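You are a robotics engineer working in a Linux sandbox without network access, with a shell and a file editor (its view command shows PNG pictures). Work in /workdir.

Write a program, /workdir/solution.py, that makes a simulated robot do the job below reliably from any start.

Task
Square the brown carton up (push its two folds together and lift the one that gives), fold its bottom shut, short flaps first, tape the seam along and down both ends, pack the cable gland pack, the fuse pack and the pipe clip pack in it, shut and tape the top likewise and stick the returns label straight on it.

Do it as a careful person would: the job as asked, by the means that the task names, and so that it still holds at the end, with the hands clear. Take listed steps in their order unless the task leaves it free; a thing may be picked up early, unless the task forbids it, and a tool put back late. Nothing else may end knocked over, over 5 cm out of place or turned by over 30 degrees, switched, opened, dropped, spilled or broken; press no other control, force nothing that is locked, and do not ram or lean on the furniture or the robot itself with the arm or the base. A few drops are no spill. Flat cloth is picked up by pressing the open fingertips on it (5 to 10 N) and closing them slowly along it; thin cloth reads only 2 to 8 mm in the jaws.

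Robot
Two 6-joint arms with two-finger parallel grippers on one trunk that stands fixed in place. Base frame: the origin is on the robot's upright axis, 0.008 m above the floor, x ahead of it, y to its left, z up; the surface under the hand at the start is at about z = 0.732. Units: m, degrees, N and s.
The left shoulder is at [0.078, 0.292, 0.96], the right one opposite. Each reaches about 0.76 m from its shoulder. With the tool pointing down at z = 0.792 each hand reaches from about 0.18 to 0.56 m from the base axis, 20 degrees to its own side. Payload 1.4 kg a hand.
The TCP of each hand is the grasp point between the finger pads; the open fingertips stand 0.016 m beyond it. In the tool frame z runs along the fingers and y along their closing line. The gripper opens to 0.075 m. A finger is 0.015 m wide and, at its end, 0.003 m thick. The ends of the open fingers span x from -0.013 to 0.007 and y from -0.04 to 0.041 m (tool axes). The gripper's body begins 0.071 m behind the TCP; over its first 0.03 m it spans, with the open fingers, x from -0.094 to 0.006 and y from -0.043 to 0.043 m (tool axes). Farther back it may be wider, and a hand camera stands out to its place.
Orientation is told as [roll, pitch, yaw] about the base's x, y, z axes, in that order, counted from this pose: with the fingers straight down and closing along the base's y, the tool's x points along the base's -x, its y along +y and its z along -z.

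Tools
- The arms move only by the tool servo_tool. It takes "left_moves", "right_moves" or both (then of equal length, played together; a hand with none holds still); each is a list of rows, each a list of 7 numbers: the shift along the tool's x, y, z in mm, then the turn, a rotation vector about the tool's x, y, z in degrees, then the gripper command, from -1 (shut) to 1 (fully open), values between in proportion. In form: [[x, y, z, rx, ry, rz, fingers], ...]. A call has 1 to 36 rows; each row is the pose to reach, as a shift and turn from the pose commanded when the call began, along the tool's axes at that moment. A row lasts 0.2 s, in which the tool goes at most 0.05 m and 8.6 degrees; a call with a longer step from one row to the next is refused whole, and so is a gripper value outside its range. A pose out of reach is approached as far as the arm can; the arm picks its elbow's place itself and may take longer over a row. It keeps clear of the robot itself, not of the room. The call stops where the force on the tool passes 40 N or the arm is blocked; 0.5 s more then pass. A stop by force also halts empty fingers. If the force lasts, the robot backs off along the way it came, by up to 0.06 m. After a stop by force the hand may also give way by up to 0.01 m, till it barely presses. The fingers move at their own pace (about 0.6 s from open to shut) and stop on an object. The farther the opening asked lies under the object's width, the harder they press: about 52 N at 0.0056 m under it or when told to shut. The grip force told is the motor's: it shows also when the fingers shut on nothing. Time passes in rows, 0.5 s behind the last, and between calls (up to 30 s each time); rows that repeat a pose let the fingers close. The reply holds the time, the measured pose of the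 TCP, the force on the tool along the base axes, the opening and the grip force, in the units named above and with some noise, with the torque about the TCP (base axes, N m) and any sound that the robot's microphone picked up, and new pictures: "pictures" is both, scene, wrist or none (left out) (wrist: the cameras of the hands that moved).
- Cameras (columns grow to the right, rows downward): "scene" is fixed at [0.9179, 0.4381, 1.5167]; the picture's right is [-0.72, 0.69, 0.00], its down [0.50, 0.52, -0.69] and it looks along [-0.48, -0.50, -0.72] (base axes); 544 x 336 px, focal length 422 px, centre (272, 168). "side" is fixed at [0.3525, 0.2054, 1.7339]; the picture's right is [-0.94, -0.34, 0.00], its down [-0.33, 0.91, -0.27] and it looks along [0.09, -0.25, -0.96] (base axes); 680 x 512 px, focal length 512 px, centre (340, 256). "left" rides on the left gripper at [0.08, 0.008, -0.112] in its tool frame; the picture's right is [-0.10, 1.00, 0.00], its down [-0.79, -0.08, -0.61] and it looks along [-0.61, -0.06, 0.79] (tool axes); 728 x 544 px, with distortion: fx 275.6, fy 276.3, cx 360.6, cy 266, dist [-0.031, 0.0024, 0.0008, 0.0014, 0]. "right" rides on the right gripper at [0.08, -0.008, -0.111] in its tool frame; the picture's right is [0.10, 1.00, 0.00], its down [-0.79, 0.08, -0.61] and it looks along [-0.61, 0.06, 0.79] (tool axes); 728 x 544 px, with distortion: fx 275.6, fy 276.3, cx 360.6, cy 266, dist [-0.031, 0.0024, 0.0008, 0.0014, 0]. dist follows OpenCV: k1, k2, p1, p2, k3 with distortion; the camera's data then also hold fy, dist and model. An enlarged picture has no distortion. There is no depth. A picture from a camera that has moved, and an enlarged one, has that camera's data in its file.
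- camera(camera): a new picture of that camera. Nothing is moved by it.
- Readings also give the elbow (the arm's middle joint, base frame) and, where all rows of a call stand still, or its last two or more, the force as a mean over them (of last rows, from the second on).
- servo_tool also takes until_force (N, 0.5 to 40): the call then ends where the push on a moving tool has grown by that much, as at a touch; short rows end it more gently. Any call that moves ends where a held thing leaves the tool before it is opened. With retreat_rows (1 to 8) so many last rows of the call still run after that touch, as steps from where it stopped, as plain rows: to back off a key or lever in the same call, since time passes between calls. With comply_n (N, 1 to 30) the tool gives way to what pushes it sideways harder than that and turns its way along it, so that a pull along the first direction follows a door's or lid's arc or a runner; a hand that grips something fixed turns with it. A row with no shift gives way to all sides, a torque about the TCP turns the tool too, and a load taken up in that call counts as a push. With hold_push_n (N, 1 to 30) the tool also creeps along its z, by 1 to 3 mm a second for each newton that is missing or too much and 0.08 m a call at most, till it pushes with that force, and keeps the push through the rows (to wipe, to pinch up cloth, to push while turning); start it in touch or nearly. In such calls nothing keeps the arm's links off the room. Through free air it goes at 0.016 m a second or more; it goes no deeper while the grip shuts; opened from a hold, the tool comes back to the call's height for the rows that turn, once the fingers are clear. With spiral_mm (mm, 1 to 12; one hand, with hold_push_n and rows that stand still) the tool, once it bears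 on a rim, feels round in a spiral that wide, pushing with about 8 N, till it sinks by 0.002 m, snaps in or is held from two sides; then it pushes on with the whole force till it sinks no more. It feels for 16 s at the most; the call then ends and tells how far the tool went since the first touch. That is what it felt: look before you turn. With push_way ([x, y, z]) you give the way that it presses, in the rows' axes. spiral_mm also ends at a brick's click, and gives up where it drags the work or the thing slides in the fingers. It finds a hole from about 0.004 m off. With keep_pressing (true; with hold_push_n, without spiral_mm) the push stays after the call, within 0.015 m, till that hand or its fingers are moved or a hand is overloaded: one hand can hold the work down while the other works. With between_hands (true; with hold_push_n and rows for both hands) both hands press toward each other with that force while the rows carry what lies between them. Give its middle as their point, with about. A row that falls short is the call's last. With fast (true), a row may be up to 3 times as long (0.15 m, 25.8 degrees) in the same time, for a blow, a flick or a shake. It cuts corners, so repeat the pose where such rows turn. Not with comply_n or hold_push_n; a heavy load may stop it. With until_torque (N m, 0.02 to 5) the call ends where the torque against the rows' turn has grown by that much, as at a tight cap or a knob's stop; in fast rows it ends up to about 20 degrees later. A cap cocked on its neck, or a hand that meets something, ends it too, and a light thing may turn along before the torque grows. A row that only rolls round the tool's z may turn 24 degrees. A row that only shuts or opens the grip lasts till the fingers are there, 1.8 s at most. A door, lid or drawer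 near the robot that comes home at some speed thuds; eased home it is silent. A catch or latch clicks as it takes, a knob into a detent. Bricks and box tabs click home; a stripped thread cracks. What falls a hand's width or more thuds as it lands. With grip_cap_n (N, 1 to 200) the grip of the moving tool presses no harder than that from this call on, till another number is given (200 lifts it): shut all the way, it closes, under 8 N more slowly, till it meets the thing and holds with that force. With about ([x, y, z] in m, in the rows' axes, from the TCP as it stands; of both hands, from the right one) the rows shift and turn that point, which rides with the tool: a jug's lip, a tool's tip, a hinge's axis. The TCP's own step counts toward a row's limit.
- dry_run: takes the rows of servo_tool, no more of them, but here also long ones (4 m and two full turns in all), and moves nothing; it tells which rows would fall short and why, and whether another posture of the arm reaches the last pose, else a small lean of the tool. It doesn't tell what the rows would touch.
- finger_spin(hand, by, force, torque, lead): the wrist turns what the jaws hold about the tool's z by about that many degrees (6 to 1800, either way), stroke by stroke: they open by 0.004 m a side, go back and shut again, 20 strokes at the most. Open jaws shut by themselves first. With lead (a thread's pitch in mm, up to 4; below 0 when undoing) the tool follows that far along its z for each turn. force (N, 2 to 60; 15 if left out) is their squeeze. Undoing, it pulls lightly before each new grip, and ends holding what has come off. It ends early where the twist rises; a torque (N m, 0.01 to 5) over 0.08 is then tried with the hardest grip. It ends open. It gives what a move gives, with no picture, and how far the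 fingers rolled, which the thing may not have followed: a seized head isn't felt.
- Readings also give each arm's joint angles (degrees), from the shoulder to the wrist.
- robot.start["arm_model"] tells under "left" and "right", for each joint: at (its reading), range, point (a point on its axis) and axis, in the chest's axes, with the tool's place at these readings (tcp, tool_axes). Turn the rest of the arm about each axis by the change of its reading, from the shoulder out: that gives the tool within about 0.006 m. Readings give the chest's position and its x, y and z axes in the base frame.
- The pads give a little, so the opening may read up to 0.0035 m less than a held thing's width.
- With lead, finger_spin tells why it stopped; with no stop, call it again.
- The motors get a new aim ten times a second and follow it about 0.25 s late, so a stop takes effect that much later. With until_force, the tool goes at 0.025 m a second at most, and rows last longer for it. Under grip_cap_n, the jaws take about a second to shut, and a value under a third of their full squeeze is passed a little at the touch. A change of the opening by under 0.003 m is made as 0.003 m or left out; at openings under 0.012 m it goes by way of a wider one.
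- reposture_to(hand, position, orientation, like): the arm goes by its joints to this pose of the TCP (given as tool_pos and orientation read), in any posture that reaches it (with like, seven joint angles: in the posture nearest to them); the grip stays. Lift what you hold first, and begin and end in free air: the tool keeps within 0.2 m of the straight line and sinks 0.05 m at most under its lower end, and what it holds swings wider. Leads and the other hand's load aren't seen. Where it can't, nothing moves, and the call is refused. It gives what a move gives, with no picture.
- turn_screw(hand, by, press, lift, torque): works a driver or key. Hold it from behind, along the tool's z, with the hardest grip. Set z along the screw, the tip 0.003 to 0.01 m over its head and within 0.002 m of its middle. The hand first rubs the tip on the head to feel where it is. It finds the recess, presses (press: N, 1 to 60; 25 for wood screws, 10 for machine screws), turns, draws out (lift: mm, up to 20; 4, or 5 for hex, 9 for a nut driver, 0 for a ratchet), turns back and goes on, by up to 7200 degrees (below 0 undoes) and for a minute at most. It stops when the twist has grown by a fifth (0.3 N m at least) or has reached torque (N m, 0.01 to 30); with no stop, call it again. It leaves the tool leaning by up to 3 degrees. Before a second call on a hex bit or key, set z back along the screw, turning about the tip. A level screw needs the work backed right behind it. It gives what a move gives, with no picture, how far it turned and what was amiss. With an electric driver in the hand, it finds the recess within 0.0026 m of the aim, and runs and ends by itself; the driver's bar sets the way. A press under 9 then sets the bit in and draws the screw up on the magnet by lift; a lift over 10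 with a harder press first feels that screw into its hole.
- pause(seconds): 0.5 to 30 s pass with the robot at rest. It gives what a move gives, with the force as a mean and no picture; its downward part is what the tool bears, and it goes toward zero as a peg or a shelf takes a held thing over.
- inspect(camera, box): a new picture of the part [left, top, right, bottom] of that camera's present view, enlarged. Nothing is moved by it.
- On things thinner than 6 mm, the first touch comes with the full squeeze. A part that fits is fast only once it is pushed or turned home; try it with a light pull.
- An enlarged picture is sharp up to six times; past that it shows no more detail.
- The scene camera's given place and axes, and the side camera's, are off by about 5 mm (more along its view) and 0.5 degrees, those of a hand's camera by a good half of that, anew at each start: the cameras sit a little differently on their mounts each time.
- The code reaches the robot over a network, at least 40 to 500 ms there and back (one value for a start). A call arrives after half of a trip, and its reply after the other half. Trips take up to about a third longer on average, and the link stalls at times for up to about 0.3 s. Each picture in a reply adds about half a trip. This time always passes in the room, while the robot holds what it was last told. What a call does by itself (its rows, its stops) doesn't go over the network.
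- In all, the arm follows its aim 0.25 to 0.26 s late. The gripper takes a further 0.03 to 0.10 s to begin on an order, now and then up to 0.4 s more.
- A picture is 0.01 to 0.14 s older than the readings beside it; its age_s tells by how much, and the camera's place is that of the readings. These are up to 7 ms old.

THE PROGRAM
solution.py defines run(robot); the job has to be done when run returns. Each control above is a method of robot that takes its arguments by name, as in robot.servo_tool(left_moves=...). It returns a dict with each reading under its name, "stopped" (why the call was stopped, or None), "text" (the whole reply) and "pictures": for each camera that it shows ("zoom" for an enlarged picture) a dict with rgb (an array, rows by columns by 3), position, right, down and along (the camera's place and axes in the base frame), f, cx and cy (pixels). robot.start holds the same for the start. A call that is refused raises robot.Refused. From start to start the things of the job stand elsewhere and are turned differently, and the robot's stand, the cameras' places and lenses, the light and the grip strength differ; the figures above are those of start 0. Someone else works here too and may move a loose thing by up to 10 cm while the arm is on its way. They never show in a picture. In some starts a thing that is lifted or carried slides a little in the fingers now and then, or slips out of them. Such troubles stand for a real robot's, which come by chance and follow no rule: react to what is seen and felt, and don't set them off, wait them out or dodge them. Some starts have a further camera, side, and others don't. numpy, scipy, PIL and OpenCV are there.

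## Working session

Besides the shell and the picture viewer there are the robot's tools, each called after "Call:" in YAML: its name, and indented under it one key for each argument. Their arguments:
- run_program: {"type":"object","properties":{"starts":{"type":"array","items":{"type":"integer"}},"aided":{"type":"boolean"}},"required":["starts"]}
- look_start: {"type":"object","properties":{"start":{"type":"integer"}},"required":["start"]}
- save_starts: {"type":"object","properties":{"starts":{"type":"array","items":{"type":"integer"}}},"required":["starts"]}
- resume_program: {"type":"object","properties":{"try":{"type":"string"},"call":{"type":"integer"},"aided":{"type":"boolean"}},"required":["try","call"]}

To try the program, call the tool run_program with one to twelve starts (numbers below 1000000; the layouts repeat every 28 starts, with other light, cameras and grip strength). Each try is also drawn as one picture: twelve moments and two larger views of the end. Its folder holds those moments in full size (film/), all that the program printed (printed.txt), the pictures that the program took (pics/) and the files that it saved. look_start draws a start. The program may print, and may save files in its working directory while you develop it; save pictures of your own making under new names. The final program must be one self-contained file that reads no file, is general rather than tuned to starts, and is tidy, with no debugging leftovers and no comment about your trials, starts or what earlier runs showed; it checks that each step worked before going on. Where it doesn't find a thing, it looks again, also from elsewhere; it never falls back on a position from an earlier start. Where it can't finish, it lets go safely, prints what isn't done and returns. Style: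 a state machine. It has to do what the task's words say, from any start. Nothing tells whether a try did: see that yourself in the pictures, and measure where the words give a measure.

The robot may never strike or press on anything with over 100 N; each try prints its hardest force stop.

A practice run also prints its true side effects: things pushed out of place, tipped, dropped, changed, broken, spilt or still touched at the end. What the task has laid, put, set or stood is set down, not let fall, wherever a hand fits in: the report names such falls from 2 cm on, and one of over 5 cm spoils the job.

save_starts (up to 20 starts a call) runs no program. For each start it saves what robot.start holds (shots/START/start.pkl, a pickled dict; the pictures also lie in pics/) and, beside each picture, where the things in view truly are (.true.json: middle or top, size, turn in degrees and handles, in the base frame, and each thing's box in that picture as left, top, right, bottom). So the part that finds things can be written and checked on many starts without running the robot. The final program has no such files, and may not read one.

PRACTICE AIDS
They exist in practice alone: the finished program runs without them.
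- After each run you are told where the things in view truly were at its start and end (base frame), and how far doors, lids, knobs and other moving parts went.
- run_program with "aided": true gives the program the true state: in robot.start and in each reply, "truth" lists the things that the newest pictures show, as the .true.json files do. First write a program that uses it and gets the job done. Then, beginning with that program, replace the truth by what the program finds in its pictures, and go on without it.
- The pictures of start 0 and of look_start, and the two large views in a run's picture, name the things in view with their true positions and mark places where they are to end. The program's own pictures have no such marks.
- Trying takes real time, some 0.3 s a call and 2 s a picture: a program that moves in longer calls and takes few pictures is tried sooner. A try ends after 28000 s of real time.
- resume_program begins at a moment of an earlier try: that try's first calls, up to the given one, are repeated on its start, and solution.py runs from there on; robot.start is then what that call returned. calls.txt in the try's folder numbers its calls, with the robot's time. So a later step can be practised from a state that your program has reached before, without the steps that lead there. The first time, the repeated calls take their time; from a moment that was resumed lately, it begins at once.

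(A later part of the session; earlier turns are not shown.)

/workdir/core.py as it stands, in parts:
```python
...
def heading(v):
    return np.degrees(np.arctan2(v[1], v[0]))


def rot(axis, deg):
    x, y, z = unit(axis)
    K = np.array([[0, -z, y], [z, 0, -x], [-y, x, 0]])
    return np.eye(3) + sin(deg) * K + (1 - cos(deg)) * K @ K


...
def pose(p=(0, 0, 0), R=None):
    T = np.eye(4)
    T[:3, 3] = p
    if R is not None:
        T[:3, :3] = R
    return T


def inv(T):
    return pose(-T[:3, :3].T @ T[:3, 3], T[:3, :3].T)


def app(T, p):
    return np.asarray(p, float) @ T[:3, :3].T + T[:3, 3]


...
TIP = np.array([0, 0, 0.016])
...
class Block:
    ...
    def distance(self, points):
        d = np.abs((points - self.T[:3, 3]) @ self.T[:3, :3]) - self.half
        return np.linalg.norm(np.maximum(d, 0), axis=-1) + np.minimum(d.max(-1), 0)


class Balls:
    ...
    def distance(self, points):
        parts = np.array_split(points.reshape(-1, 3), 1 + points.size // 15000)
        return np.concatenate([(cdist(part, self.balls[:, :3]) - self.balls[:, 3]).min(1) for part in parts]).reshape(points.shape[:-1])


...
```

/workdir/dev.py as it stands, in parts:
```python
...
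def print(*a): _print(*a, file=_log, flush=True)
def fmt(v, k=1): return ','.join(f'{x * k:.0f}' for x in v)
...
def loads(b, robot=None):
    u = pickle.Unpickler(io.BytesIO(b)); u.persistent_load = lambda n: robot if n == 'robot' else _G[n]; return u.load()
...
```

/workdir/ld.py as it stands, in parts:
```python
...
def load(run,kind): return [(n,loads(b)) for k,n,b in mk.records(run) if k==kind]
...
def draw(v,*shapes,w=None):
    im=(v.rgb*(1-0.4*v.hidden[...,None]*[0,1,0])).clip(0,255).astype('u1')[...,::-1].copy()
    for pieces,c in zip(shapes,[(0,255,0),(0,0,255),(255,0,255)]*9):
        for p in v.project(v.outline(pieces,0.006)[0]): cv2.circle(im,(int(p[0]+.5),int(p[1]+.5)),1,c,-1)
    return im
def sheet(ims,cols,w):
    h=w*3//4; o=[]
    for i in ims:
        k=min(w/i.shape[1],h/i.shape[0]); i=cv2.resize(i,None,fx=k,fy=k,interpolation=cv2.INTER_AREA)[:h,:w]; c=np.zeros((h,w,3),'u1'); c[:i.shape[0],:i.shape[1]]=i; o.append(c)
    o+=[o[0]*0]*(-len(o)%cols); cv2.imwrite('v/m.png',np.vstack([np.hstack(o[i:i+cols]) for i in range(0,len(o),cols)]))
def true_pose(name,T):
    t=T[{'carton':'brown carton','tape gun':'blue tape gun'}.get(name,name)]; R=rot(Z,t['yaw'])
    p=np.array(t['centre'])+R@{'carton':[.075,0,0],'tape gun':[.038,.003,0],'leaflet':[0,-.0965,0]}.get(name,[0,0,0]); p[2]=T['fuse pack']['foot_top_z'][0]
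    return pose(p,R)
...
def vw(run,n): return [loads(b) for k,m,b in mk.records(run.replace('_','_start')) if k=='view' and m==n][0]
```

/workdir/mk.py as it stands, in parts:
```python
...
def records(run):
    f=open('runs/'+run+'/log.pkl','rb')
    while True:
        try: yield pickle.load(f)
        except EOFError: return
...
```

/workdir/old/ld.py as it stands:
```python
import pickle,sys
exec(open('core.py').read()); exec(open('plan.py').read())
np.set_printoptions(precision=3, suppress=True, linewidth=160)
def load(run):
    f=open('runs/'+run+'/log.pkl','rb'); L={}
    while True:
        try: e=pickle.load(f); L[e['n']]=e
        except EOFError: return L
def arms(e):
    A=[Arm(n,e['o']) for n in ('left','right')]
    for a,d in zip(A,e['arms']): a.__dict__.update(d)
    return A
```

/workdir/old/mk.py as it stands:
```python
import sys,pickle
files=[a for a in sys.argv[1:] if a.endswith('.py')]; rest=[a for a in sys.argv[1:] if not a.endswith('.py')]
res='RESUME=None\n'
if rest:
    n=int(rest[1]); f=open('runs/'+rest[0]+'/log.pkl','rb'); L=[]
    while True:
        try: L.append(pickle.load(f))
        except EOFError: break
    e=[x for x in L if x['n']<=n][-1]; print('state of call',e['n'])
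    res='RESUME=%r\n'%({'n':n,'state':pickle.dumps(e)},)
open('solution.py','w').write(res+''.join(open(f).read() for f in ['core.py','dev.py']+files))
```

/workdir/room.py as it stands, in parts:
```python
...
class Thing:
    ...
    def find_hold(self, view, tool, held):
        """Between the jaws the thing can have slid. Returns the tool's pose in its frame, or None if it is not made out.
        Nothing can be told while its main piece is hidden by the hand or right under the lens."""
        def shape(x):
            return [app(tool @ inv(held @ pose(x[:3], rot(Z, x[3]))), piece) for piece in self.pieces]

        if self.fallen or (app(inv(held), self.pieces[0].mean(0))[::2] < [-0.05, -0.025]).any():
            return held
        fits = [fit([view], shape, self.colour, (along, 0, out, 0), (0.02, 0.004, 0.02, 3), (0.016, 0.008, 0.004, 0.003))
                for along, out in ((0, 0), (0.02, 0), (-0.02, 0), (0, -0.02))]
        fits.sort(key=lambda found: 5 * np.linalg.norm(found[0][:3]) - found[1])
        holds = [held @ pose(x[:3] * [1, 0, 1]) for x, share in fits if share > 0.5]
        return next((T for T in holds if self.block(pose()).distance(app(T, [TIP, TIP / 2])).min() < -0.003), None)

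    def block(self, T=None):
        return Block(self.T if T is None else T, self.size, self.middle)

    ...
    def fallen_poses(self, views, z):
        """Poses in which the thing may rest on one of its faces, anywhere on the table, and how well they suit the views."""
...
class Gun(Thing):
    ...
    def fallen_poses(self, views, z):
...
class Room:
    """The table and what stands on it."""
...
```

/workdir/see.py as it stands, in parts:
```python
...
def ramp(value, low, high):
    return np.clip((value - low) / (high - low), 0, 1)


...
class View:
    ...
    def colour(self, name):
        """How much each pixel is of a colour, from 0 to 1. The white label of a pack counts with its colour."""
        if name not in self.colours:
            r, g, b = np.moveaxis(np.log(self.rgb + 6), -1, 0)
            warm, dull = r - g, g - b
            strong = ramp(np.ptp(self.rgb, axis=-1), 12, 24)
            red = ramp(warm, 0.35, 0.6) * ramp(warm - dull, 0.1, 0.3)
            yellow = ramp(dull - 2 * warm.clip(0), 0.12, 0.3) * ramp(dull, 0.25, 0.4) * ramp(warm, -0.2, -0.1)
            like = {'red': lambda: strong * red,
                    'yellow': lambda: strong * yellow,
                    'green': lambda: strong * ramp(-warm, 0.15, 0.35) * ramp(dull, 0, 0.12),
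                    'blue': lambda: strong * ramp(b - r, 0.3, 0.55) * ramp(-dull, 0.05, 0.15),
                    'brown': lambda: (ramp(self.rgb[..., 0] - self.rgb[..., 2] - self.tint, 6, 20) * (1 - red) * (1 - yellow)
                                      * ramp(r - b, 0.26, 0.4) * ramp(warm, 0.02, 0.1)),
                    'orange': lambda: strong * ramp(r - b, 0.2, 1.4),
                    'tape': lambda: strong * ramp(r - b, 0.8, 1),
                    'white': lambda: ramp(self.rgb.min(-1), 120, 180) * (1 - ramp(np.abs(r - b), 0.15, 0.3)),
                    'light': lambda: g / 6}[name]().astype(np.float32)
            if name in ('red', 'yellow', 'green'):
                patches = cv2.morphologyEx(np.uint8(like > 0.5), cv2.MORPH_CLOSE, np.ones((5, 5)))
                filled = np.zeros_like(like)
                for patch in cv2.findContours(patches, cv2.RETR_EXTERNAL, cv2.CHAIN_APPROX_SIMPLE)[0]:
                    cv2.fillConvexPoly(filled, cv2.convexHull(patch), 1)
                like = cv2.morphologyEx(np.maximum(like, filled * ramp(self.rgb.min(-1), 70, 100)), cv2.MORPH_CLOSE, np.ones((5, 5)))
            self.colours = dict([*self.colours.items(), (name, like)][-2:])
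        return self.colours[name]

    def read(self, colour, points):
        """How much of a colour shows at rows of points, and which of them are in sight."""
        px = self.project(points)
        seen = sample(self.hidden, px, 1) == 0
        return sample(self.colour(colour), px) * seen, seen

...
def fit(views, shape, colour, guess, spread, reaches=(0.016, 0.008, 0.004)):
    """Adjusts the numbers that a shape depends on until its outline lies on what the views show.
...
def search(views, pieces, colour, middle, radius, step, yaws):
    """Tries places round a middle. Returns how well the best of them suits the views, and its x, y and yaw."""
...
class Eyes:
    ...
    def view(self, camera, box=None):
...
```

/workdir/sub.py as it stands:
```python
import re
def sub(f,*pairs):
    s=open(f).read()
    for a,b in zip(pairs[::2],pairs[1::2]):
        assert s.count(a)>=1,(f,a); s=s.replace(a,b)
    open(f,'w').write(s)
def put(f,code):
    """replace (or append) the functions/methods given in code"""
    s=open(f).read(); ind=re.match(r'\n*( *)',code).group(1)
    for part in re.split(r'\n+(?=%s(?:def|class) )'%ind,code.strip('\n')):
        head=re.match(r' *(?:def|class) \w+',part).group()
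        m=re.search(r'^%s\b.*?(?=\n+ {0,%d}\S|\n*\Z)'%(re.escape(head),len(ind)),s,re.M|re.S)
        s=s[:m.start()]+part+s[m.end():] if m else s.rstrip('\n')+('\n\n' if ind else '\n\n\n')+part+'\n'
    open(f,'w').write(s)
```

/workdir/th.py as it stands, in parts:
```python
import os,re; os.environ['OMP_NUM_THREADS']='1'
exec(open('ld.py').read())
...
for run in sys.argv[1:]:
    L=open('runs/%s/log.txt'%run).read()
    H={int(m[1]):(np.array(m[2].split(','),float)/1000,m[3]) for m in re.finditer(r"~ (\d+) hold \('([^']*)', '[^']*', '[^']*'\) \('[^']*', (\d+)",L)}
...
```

```bash
cd /workdir && cat > th2.py <<'E'
import os,re; os.environ['OMP_NUM_THREADS']='1'
exec(open('ld.py').read())
room=Room(); ims=[]
for a in sys.argv[1:]:
    run,n=a.split(':'); n=int(n); run=run.replace('_','_start')
    L=open('runs/%s/log.txt'%run).read()
    m=re.search(r"~ %d hold \('([^']*)'"%n,L); d=np.array(m[1].split(','),float)/1000
    R={k:b for k,m,b in mk.records(run) if m==n}
    e=loads(R['view']); P=loads(R['fit'])['pieces']
    arm=[a for a in e['arms'] if a.name==e['camera']][0]
    thing=room.gun if len(P)==2 else min(room.packs,key=lambda p:abs(np.linalg.norm(p.size)-np.linalg.norm(P[0][0]-P[0][7])))
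    a=np.concatenate(thing.pieces); b=np.concatenate(P)
    Rm=Rotation.align_vectors(b-b.mean(0),a-a.mean(0))[0].as_matrix(); T=pose(b.mean(0)-Rm@a.mean(0),Rm)
    held=inv(T)@arm.T@inv(pose(d)); view=e['view']
    def shape(x): return [app(arm.T @ inv(held @ pose(x[:3], rot(Z, x[3]))), piece) for piece in thing.pieces]
    F=[fit([view], shape, thing.colour, (along, 0, out, 0), (0.02, 0.004, 0.02, 3), (0.016, 0.008, 0.004, 0.003)) for along, out in ((0, 0), (0.02, 0), (-0.02, 0), (0, -0.02))]
    for x,s in F: print(fmt(x[:3],1000),round(s,2), thing.block(pose()).distance(app(held@pose(x[:3]*[1,0,1]),[TIP,TIP/2])).round(4))
    ims+= [draw(view,shape(np.zeros(4)),shape(np.r_[d,0]))[150:,150:600], np.repeat((view.colour(thing.colour)*255).astype('u1')[150:,150:600,None],3,2)]
sheet(ims,4,400)
E
grep -n "hold (" runs/174_start449/log.txt | cut -c1-100 | sed -n 5,14p; python3 th2.py 189_505:505
```

```text
203:~ 276 hold ('0,0,-2', '0,0,0', '484,-452,782') ('487,-446,783', 0)
220:~ 296 hold ('0,0,-1', '0,0,0', '631,-189,1014') ('627,-179,1017', 91)
270:~ 345 hold ('-0,0,1', '0,0,0', '482,-452,789') ('484,-444,791', 1)
330:~ 413 hold ('0,0,-1', '0,0,0', '533,401,759') ('529,406,768', 1)
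334:~ 416 hold ('-1,0,-1', '0,0,0', '542,-107,975') ('536,-101,979', 35)
354:~ 441 hold ('-0,-0,2', '0,0,0', '402,270,768') ('402,278,776', 0)
358:~ 444 hold ('-0,0,0', '0,0,0', '515,-140,979') ('511,-133,983', 32)
383:~ 474 hold ('11,0,-24', '0,0,0', '700,91,740') ('671,96,753', 1)
398:~ 493 hold ('12,0,-26', '0,0,0', '689,92,741') ('661,97,754', 1)
411:~ 510 hold ('9,0,-26', '0,0,0', '682,91,737') ('652,97,751', 2)
12,6,-21 0.63 [-0.009 -0.004]
12,6,-21 0.63 [-0.009 -0.004]
-24,1,27 0.22 [0.015 0.009]
12,6,-21 0.63 [-0.009 -0.004]
```

View /workdir/v/m.png

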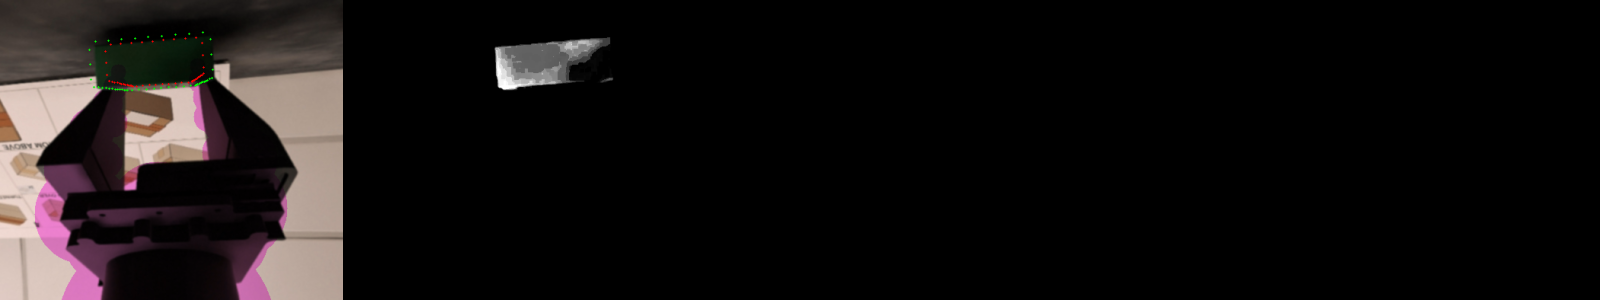

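```bash
cd /workdir && cat > t.py <<'E'
exec(open('ld.py').read())
for r,n in (('189_505',505),('174_449',474),('174_449',510)):
    v=vw(r,n)['view']
    print(r,n,[tuple(v.rgb[y,x].round().astype(int)) for y,x in ((235,300),(235,350),(240,390),(245,410),(190,350),(180,400),(400,350),(450,350),(100,100))])
    r_,g,b=np.moveaxis(np.log(v.rgb+6),-1,0)
    for lo,hi in ((12,24),(6,14),(4,10)):
        m=ramp(np.ptp(v.rgb,axis=-1),lo,hi)*ramp(g-r_,0.15,0.35)*ramp(g-b,0,0.12)
        print(lo,hi,m[195:275,260:430].sum().round(),m.sum().round())
E
python3 t.py | sed 's/np.int64//g'
```

```text
189_505 505 [((20), (36), (19)), ((12), (28), (14)), ((7), (16), (7)), ((7), (16), (7)), ((1), (1), (1)), ((3), (3), (3)), ((5), (5), (4)), ((5), (5), (4)), ((55), (48), (44))]
12 24 3288.0 3288.0
6 14 8013.0 8016.0
4 10 8809.0 8816.0
174_449 474 [((19), (39), (16)), ((14), (34), (15)), ((5), (18), (5)), ((7), (15), (4)), ((0), (0), (0)), ((1), (1), (1)), ((4), (3), (3)), ((7), (8), (7)), ((61), (55), (46))]
12 24 5926.0 6025.0
6 14 8885.0 9228.0
4 10 9111.0 9543.0
174_449 510 [((18), (41), (17)), ((12), (35), (13)), ((5), (15), (6)), ((5), (15), (4)), ((1), (1), (1)), ((5), (4), (3)), ((6), (5), (4)), ((9), (10), (8)), ((50), (45), (38))]
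12 24 6280.0 6416.0
6 14 9014.0 9441.0
4 10 9226.0 9739.0
```

```bash
cd /workdir && python3 - <<'E'
from sub import *
sub('see.py',"strong = ramp(np.ptp(self.rgb, axis=-1), 12, 24)","strong = ramp(np.ptp(self.rgb, axis=-1), *((7, 14) if name == 'green' else (12, 24)))")
E
timeout 500 python3 th.py 174_start449 189_start505 189_start503 189_start500 189_start507 189_start508; cat dev.py | cut -c1-260
```

```text
174_start449 22 474f t1 11,0,-24>2,0,-1 | 493f t1 12,0,-26>3,-0,-5 | 510f t2 9,0,-26>-1,0,-2 | 527f t2 10,0,-24>0,-0,-2
189_start505 22 505f t1 12,0,-21>11,0,-20
189_start503 35 129f t1 11,-0,-21>-11,-0,-1 | 145f t2 10,-0,-24>3,0,-6 | 160f t0 10,0,-20>False | 176f t2 14,0,-26>5,-0,-4 | 190f t1 14,0,-17>-9,-0,4 | 205f t1 12,0,-20>-10,0,2 | 222f t0 12,0,-17>-10,-0,4 | 249f t1 15,0,-17>-8,0,3 | 267f t1 14,-0,-16>-8,-0,5 | 285f t1 15,-0,-19>-9,-0,4 | 303f t1 15,-0,-16>-8,-0,5 | 318f t1 15,-0,-18>-8,0,3
189_start500 21 412c t0 -11,0,-17>-11,-0,-17
189_start507 20 
189_start508 20 444p t0 -7,0,-19>-7,-0,-19


# ================================================================ development harness (not part of the final program)
import pickle, io, time, traceback
np.set_printoptions(precision=3, suppress=True, linewidth=160)
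_G = globals(); _print = print; _log = _pk = None
def print(*a): _print(*a, file=_log, flush=True)
def fmt(v, k=1): return ','.join(f'{x * k:.0f}' for x in v)
def leeway(sign, T):
    q, slack = ik(sign, T); return np.minimum(np.minimum(q - JOINT_LOW, JOINT_HIGH - q).min(-1), slack * 1000)
class D: n = 0; share = 0; truth = {}; fresh = {}; job = None; o = None; pics = 0; t0 = time.time(); views = []
class Counted:
    def __init__(s, r): s.r = r; s.start = r.start; s.Refused = r.Refused
    def __getattr__(s, name):
        def call(**kw):
            D.n += 1
            o = getattr(s.r, name)(**kw)
            if name in ('camera', 'inspect'): D.fresh = {t['name']: t for t in o.get('truth') or []}; D.truth.update(D.fresh); D.o = o
            return o
        return call
class Pk(pickle.Pickler):
    def persistent_id(s, o):
        if isinstance(o, Counted): return 'robot'
        if isinstance(o, type) and _G.get(o.__name__) is o: return o.__name__
def dumps(o):
    f = io.BytesIO(); Pk(f).dump(o); return f.getvalue()
def loads(b, robot=None):
    u = pickle.Unpickler(io.BytesIO(b)); u.persistent_load = lambda n: robot if n == 'robot' else _G[n]; return u.load()
def _vget(v):
    d = dict(v.__dict__, colours={}); d['rgb'] = cv2.imencode('.jpg', (v.rgb / v.gains).clip(0, 255).round().astype('u1'), [1, 97, 7, 0x111111])[1]; d['hidden'] = cv2.imencode('.png', v.hidden)[1]; return d
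def _vset(v, d):
    v.__dict__.update(d); v.rgb = cv2.imdecode(d['rgb'], 1).astype('f4') * v.gains; v.hidden = cv2.imdecode(d['hidden'], 0)
View.__getstate__, View.__setstate__ = _vget, _vset
def patch(cls):
    def deco(f):
        old = getattr(cls, f.__name__); setattr(cls, f.__name__, lambda s, *a, **k: f(old, s, *a, **k)); return _G.get(f.__name__)
    return deco
def record(kind, **k): pickle.dump((kind, D.n, dumps(dict(k, truth=D.truth, fresh=list(D.fresh)))), _pk); _pk.flush()
def carton_text():
    c = D.fresh.get('brown carton')
    d = {''.join(w[0] for w in n.split()[2:]): t['now'] for n, t in D.fresh.items() if 'now' in t}
    w = d.get('lw', d.get('rw', 180 - d.get('bw', 999)))
    return 'wall %.0f ' % w + ' '.join(f'{k}={v:.0f}' for k, v in sorted(d.items()) if k[-1] == 'f' and abs(v) > 1.5) + (' @%s y%.0f t%.0f' % (fmt(np.add(c['centre'], D.fresh.get('brown carton back wall', c)['centre']), 500), c['yaw'], c['tilt']) if c else '')
def arm_text(a): return f"{a.name[0]} {fmt(app(a.T, a.contact), 1000)} e {fmt(a.error(), 1000)} F {fmt(a.push())} g {a.gap * 1000:.0f}"
def hooks():
    @patch(Body)
    def take(old, s, o):
        D.fresh = {t['name']: t for t in o.get('truth') or []}; D.truth.update(D.fresh); D.o = o
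        if o.get('stopped'): print('!STOP', D.n, o['stopped'][:150])
        for k in o:
            if 'out of reach' in k: print('!SHORT', D.n, k[:5], str(o[k])[-90:])
        h = re.findall('heard: (.*)', o.get('text', ''))
        if h and h != ['rip']: print('!SOUND', D.n, h)
        return old(s, o)
    @patch(Body)
    def play(old, s, rows, options):
        for arm in rows[0]:
            T = np.array([r[arm][0] for r in rows]); T = T[leeway(arm.sign, T).argmin()]
            if leeway(arm.sign, T) < 0.01: print('!reach', D.n + 1, arm.name, ik(arm.sign, T)[0].round(0))
        r = old(s, rows, options)
        who = [f for f in traceback.extract_stack() if f.name not in ('play', '<lambda>', 'move', 'go')][-1]
        print(' ', D.n, who.name, ' | '.join(arm_text(a) for a in rows[0]), '#', carton_text(), 'rip' * ('rip' in s.heard))
        record('move', arms=s.arms); return r
    @patch(Eyes)
    def view(old, s, camera, box=None):
        v = old(s, camera, box); v.n = D.n; record('view', view=v, camera=camera, arms=s.body.arms); return v
    @patch(Carton)
    def find(old, s, views, loose):
        r = old(s, views, loose); print('~', D.n, 'carton', r, len(views), 'tape %.2f' % s.agreement(views), fmt(s.B[:3, 3], 1000), 'y%.1f c%.0f' % (heading(s.B[:, 0]), s.corner), fmt(s.upper), '#', carton_text()); record('fit', views=[v.n for v in views], pie
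    @patch(Thing)
    def find(old, s, views, *a):
        r = old(s, views, *a)
        if s.T is not None: record('fit', views=[v.n for v in views], pieces=[app(s.T, p) for p in s.pieces])
        if len(views) < 9: t = D.truth.get(s.name.replace('tape', 'blue tape').replace('carton', 'brown carton')); print('~', D.n, s.name, r, len(views), 'share %.2f' % D.share, r and (fmt(s.T[:2, 3], 1000), round(heading(s.T[:, 0]))), t and (fmt(t['centre'], 
        return r
    @patch(Thing)
    def find_hold(old, s, view, tool, held):
        r = old(s, view, tool, held); views = [view]; t = D.fresh.get(s.name.replace('tape', 'blue tape'))
        if r is not None: record('fit', views=[v.n for v in views], pieces=[app(tool @ inv(r), p) for p in s.pieces]); d = inv(held) @ r
        print('~', D.n, 'hold', r is not None and (fmt(d[:3, 3], 1000), fmt(rotvec(d[:3, :3])), fmt(app(tool @ inv(r), s.middle), 1000)), t and (fmt(t['centre'], 1000), t['tilt'])); return r
    def fit2(*a, fit=fit):
        r = fit(*a); D.share = r[1]; return r
    _G['fit'] = fit2
    @patch(Job)
    def enter(old, s, state):
        record('state', job=s, state=state.__name__); print('=', D.n, state.__name__, '%.0fs' % (time.time() - D.t0), carton_text())
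        if state.__name__ in UNTIL and D.n > (RESUME or {'n': 0})['n']:
            UNTIL.remove(state.__name__)
            if state.__name__ not in UNTIL: return None
        try: return old(s, state)
        except Exception as e:
            print('!SETBACK' if isinstance(e, Setback) else '!CRASH', D.n, e if isinstance(e, Setback) else repr(e), [f.name + ':%d' % f.lineno for f in traceback.extract_tb(e.__traceback__) if f.name not in ('enter', '<lambda>')]); raise
    @patch(Job)
    def come_away(old, s):
        try: return old(s)
        except Exception as e:
            print('!RECOVER' if isinstance(e, Setback) else '!CRASH', D.n, repr(e), [f.name + ':%d' % f.lineno for f in traceback.extract_tb(e.__traceback__) if f.name != '<lambda>']); raise
def upgrade(room):
    room.packs.sort(key=lambda p: -p.size[2])
    things = lambda r: [r.flat, r.gun, r.label, r.leaflet] + r.packs
    for old, new in zip(things(room), things(Room())): old.__dict__ = {**new.__dict__, **{k: v for k, v in old.__dict__.items() if k in ('T', 'held', 'holder', 'fallen', 'corner')}}; old.__class__ = new.__class__
    return room
def run(robot):
    global _log, _pk
    _log, _pk = open('log.txt', 'w'), open('log.pkl', 'wb'); hooks(); robot = Counted(robot)
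    if RESUME:
        e = loads(RESUME['state'], robot); job, state, D.n, D.truth = e['job'], RESUME.get('as') or e['state'], RESUME['n'], e['truth']; upgrade(job.room); job.carton and job.carton.__dict__.setdefault('sprung', False); [a.__dict__.setdefault('adrift', False) 
    else: job, state = Job(robot), 'survey'
    if RESUME and 'arms' in RESUME:
        for a, b in zip(job.body.arms, loads(RESUME['arms'], robot)['arms']): a.__dict__.update(b.__dict__)
    job.__dict__.setdefault('torn', False); job.__dict__.setdefault('cramped', False); job.eyes.__dict__.setdefault('zoom_tones', job.eyes.tones); job.setbacks = Counter(); job.__dict__.setdefault('done', {'pack the ' + p.name for p in job.__dict__.get('packed
    try: job.run(getattr(job, state))
    except Setback: pass
    except Exception: print('!CRASH', traceback.format_exc())
    print('= end', D.n, '%.0fs' % (time.time() - D.t0), carton_text())
```

```bash
cd /workdir && sed -i 's/shape(np.r_\[d,0\]))\[150:,150:600\]/shape(F[0][0]))[150:350,220:490]/; s/astype(.u1.)\[150:,150:600,None\]/astype("u1")[150:350,220:490,None]/' th2.py && python3 th2.py 189_505:505 189_503:129 189_503:249 189_500:412
```

```text
4,-1,-4 0.6 [-0.006 -0.009]
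11,5,-20 0.7 [-0.01  -0.005]
-14,2,14 0.35 [-0.002 -0.007]
12,6,-20 0.7 [-0.01  -0.004]
3,-0,-7 0.47 [-0.009 -0.002]
13,5,-26 0.5 [0.005 0.013]
-11,-1,-1 0.53 [-0.01  -0.002]
3,-0,-7 0.5 [-0.009 -0.002]
-8,-1,3 0.68 [-0.005 -0.007]
17,7,-23 0.57 [0.002 0.009]
-8,-1,3 0.69 [-0.005 -0.007]
-8,-1,3 0.65 [-0.005 -0.007]
-11,-1,-17 1.0 [-0.004  0.003]
42,-1,-9 0.08 [-0.002 -0.009]
-11,-1,-17 1.0 [-0.004  0.003]
-11,-1,-17 1.0 [-0.004  0.003]
```

View /workdir/v/m.png

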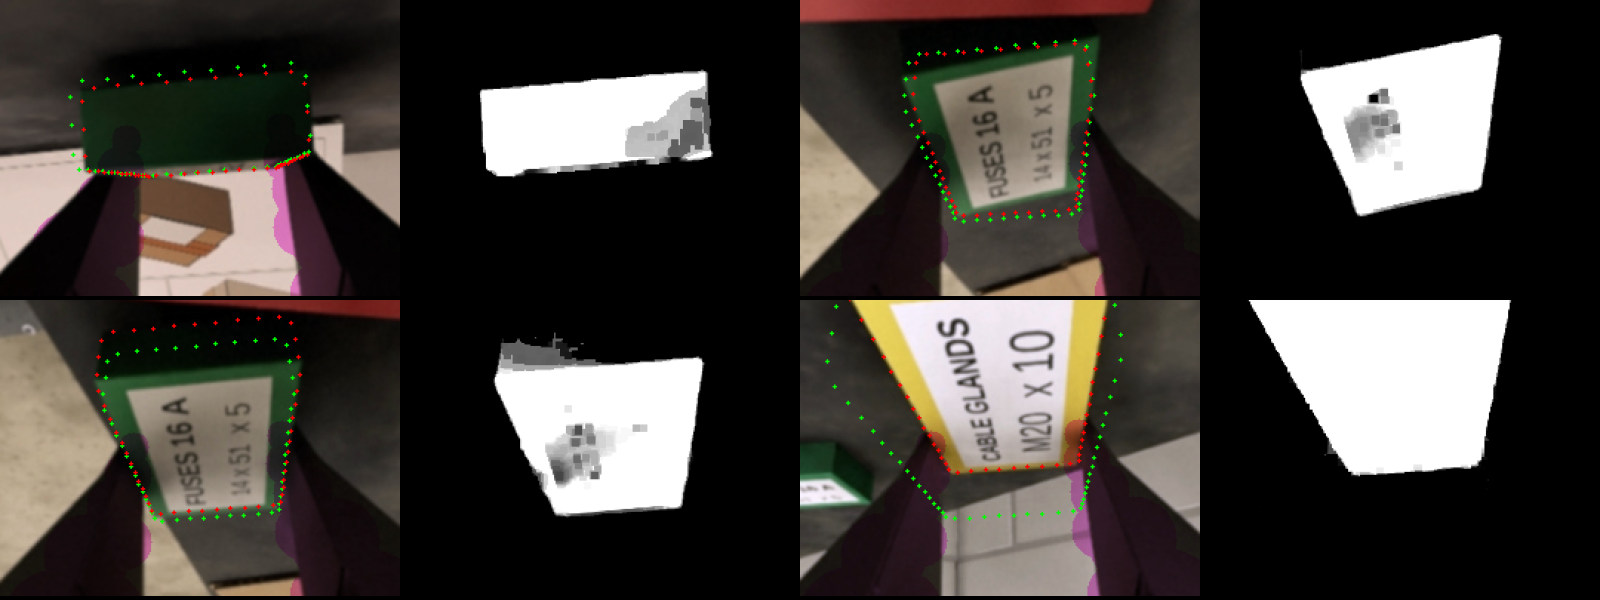

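```bash
cd /workdir && python3 - <<'E'
from sub import *
sub('room.py',"5 * np.linalg.norm(found[0][:3]) - found[1]","np.linalg.norm(found[0][:3] * [5, 45, 5]) - found[1]")
E
timeout 500 python3 th.py 174_start449 189_start505 189_start503 189_start500 189_start507 189_start508 189_start509 189_start510
```

```text
174_start449 22 474f t1 11,0,-24>2,0,-1 | 493f t1 12,0,-26>3,-0,-5 | 510f t2 9,0,-26>-1,0,-2 | 527f t2 10,0,-24>0,-0,-2
189_start505 22 505f t1 12,0,-21>4,0,-4
189_start503 35 129f t1 11,-0,-21>-11,-0,-1 | 145f t2 10,-0,-24>3,0,-6 | 160f t0 10,0,-20>False | 176f t2 14,0,-26>5,-0,-4 | 190f t1 14,0,-17>-9,-0,4 | 205f t1 12,0,-20>-10,0,2 | 222f t0 12,0,-17>-10,-0,4 | 249f t1 15,0,-17>-8,0,3 | 267f t1 14,-0,-16>-8,-0,5 | 285f t1 15,-0,-19>-9,-0,4 | 303f t1 15,-0,-16>-8,-0,5 | 318f t1 15,-0,-18>-8,0,3
189_start500 21 412c t0 -11,0,-17>-11,-0,-17
189_start507 20 
189_start508 20 444p t0 -7,0,-19>-7,-0,-19
189_start509 18 
189_start510 18 
```

```bash
cd /workdir && cat > t.py <<'E'
exec(open('ld.py').read())
import time
for run,ns,name in (('189_505',(535,537,539),'fuse pack'),('189_503',(342,344,346),'fuse pack')):
    try:
        E=[vw(run,n) for n in ns]
    except Exception as e: print(run,e); continue
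    room=[e for n,e in load(run.replace('_','_start'),'state')][3]['job'].room
    for p in Room().packs:
        t=E[-1]['truth'].get(p.name)
        if p.name in E[-1]['fresh']:
            p.fallen=True; t0=time.time()
            r=sorted(p.fallen_poses([e['view'] for e in E],room.z),key=lambda f:-f[0])
            print(run,p.name,[(round(s,2),fmt(app(T,p.middle),1000),round(heading(T[:,0])),round(T[2,2])) for s,T in r[:3]],'true',fmt(t['centre'],1000),t['yaw'],t['tilt'],'%.1fs'%(time.time()-t0))
E
timeout 300 python3 t.py | sed 's/np.float64//g'; grep -n "^~ 34[0-9]" runs/189_start503/log.txt | cut -c1-140
```

```text
189_505 cable gland pack [((0.57), '548,-82,757', 137, 1), ((0.57), '548,-81,757', 137, 1), ((0.45), '527,-63,787', 137, 0)] true 548,-79,766 137.0 0 0.5s
189_505 pipe clip pack [((0.44), '488,-127,762', 142, 0), ((0.44), '489,-127,762', 142, 0), ((0.43), '530,-176,756', 142, 1)] true 503,-136,765 -38.0 0 0.5s
189_505 fuse pack [((0.84), '681,14,747', -5, 1), ((0.67), '653,16,776', -4, 0), ((0.66), '653,16,776', -4, 0)] true 682,16,749 -6.0 0 0.5s
189_503 cable gland pack [((0.89), '619,275,760', 31, 1), ((0.89), '619,275,760', 31, 1), ((0.46), '610,268,767', 31, 0)] true 620,274,763 -149.0 0 0.5s
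189_503 pipe clip pack [((0.97), '559,158,759', 150, 1), ((0.97), '559,158,759', 150, 1), ((0.56), '559,158,765', 143, 0)] true 559,157,762 150.0 0 0.5s
189_503 fuse pack [((0.89), '534,60,750', 98, 1), ((0.46), '518,58,767', 97, 0), ((0.45), '518,59,767', 96, 0)] true 535,60,753 98.0 0 0.5s
259:~ 342 fuse pack False 1 share 0.53 False ('535,60,753', 98.0) 0,0,100 0
261:~ 344 fuse pack False 2 share 0.53 False ('535,60,753', 98.0) 0,0,100 0
263:~ 346 fuse pack True 3 share 0.22 ('534,61', 98) ('535,60,753', 98.0) 0,0,100 0
265:~ 349 carton True 3 share 0.98 ('535,-312', -95) ('542,-238,745', -95.0)
```

```bash
cd /workdir && python3 mk.py && python3 -c "import ast;ast.parse(open('solution.py').read())" && tail -c 300 solution.py && df -h /workdir | tail -1 && du -sh runs
```

```text
y.__dict__.setdefault('trail', [dict.fromkeys(job.body.arms)]); D.job = job; job.body.take(robot.start)
    try: job.run(getattr(job, state))
    except Setback: pass
    except Exception: print('!CRASH', traceback.format_exc())
    print('= end', D.n, '%.0fs' % (time.time() - D.t0), carton_text())
/dev/vda        252G   30G   52G  37% /
28G	runs
```

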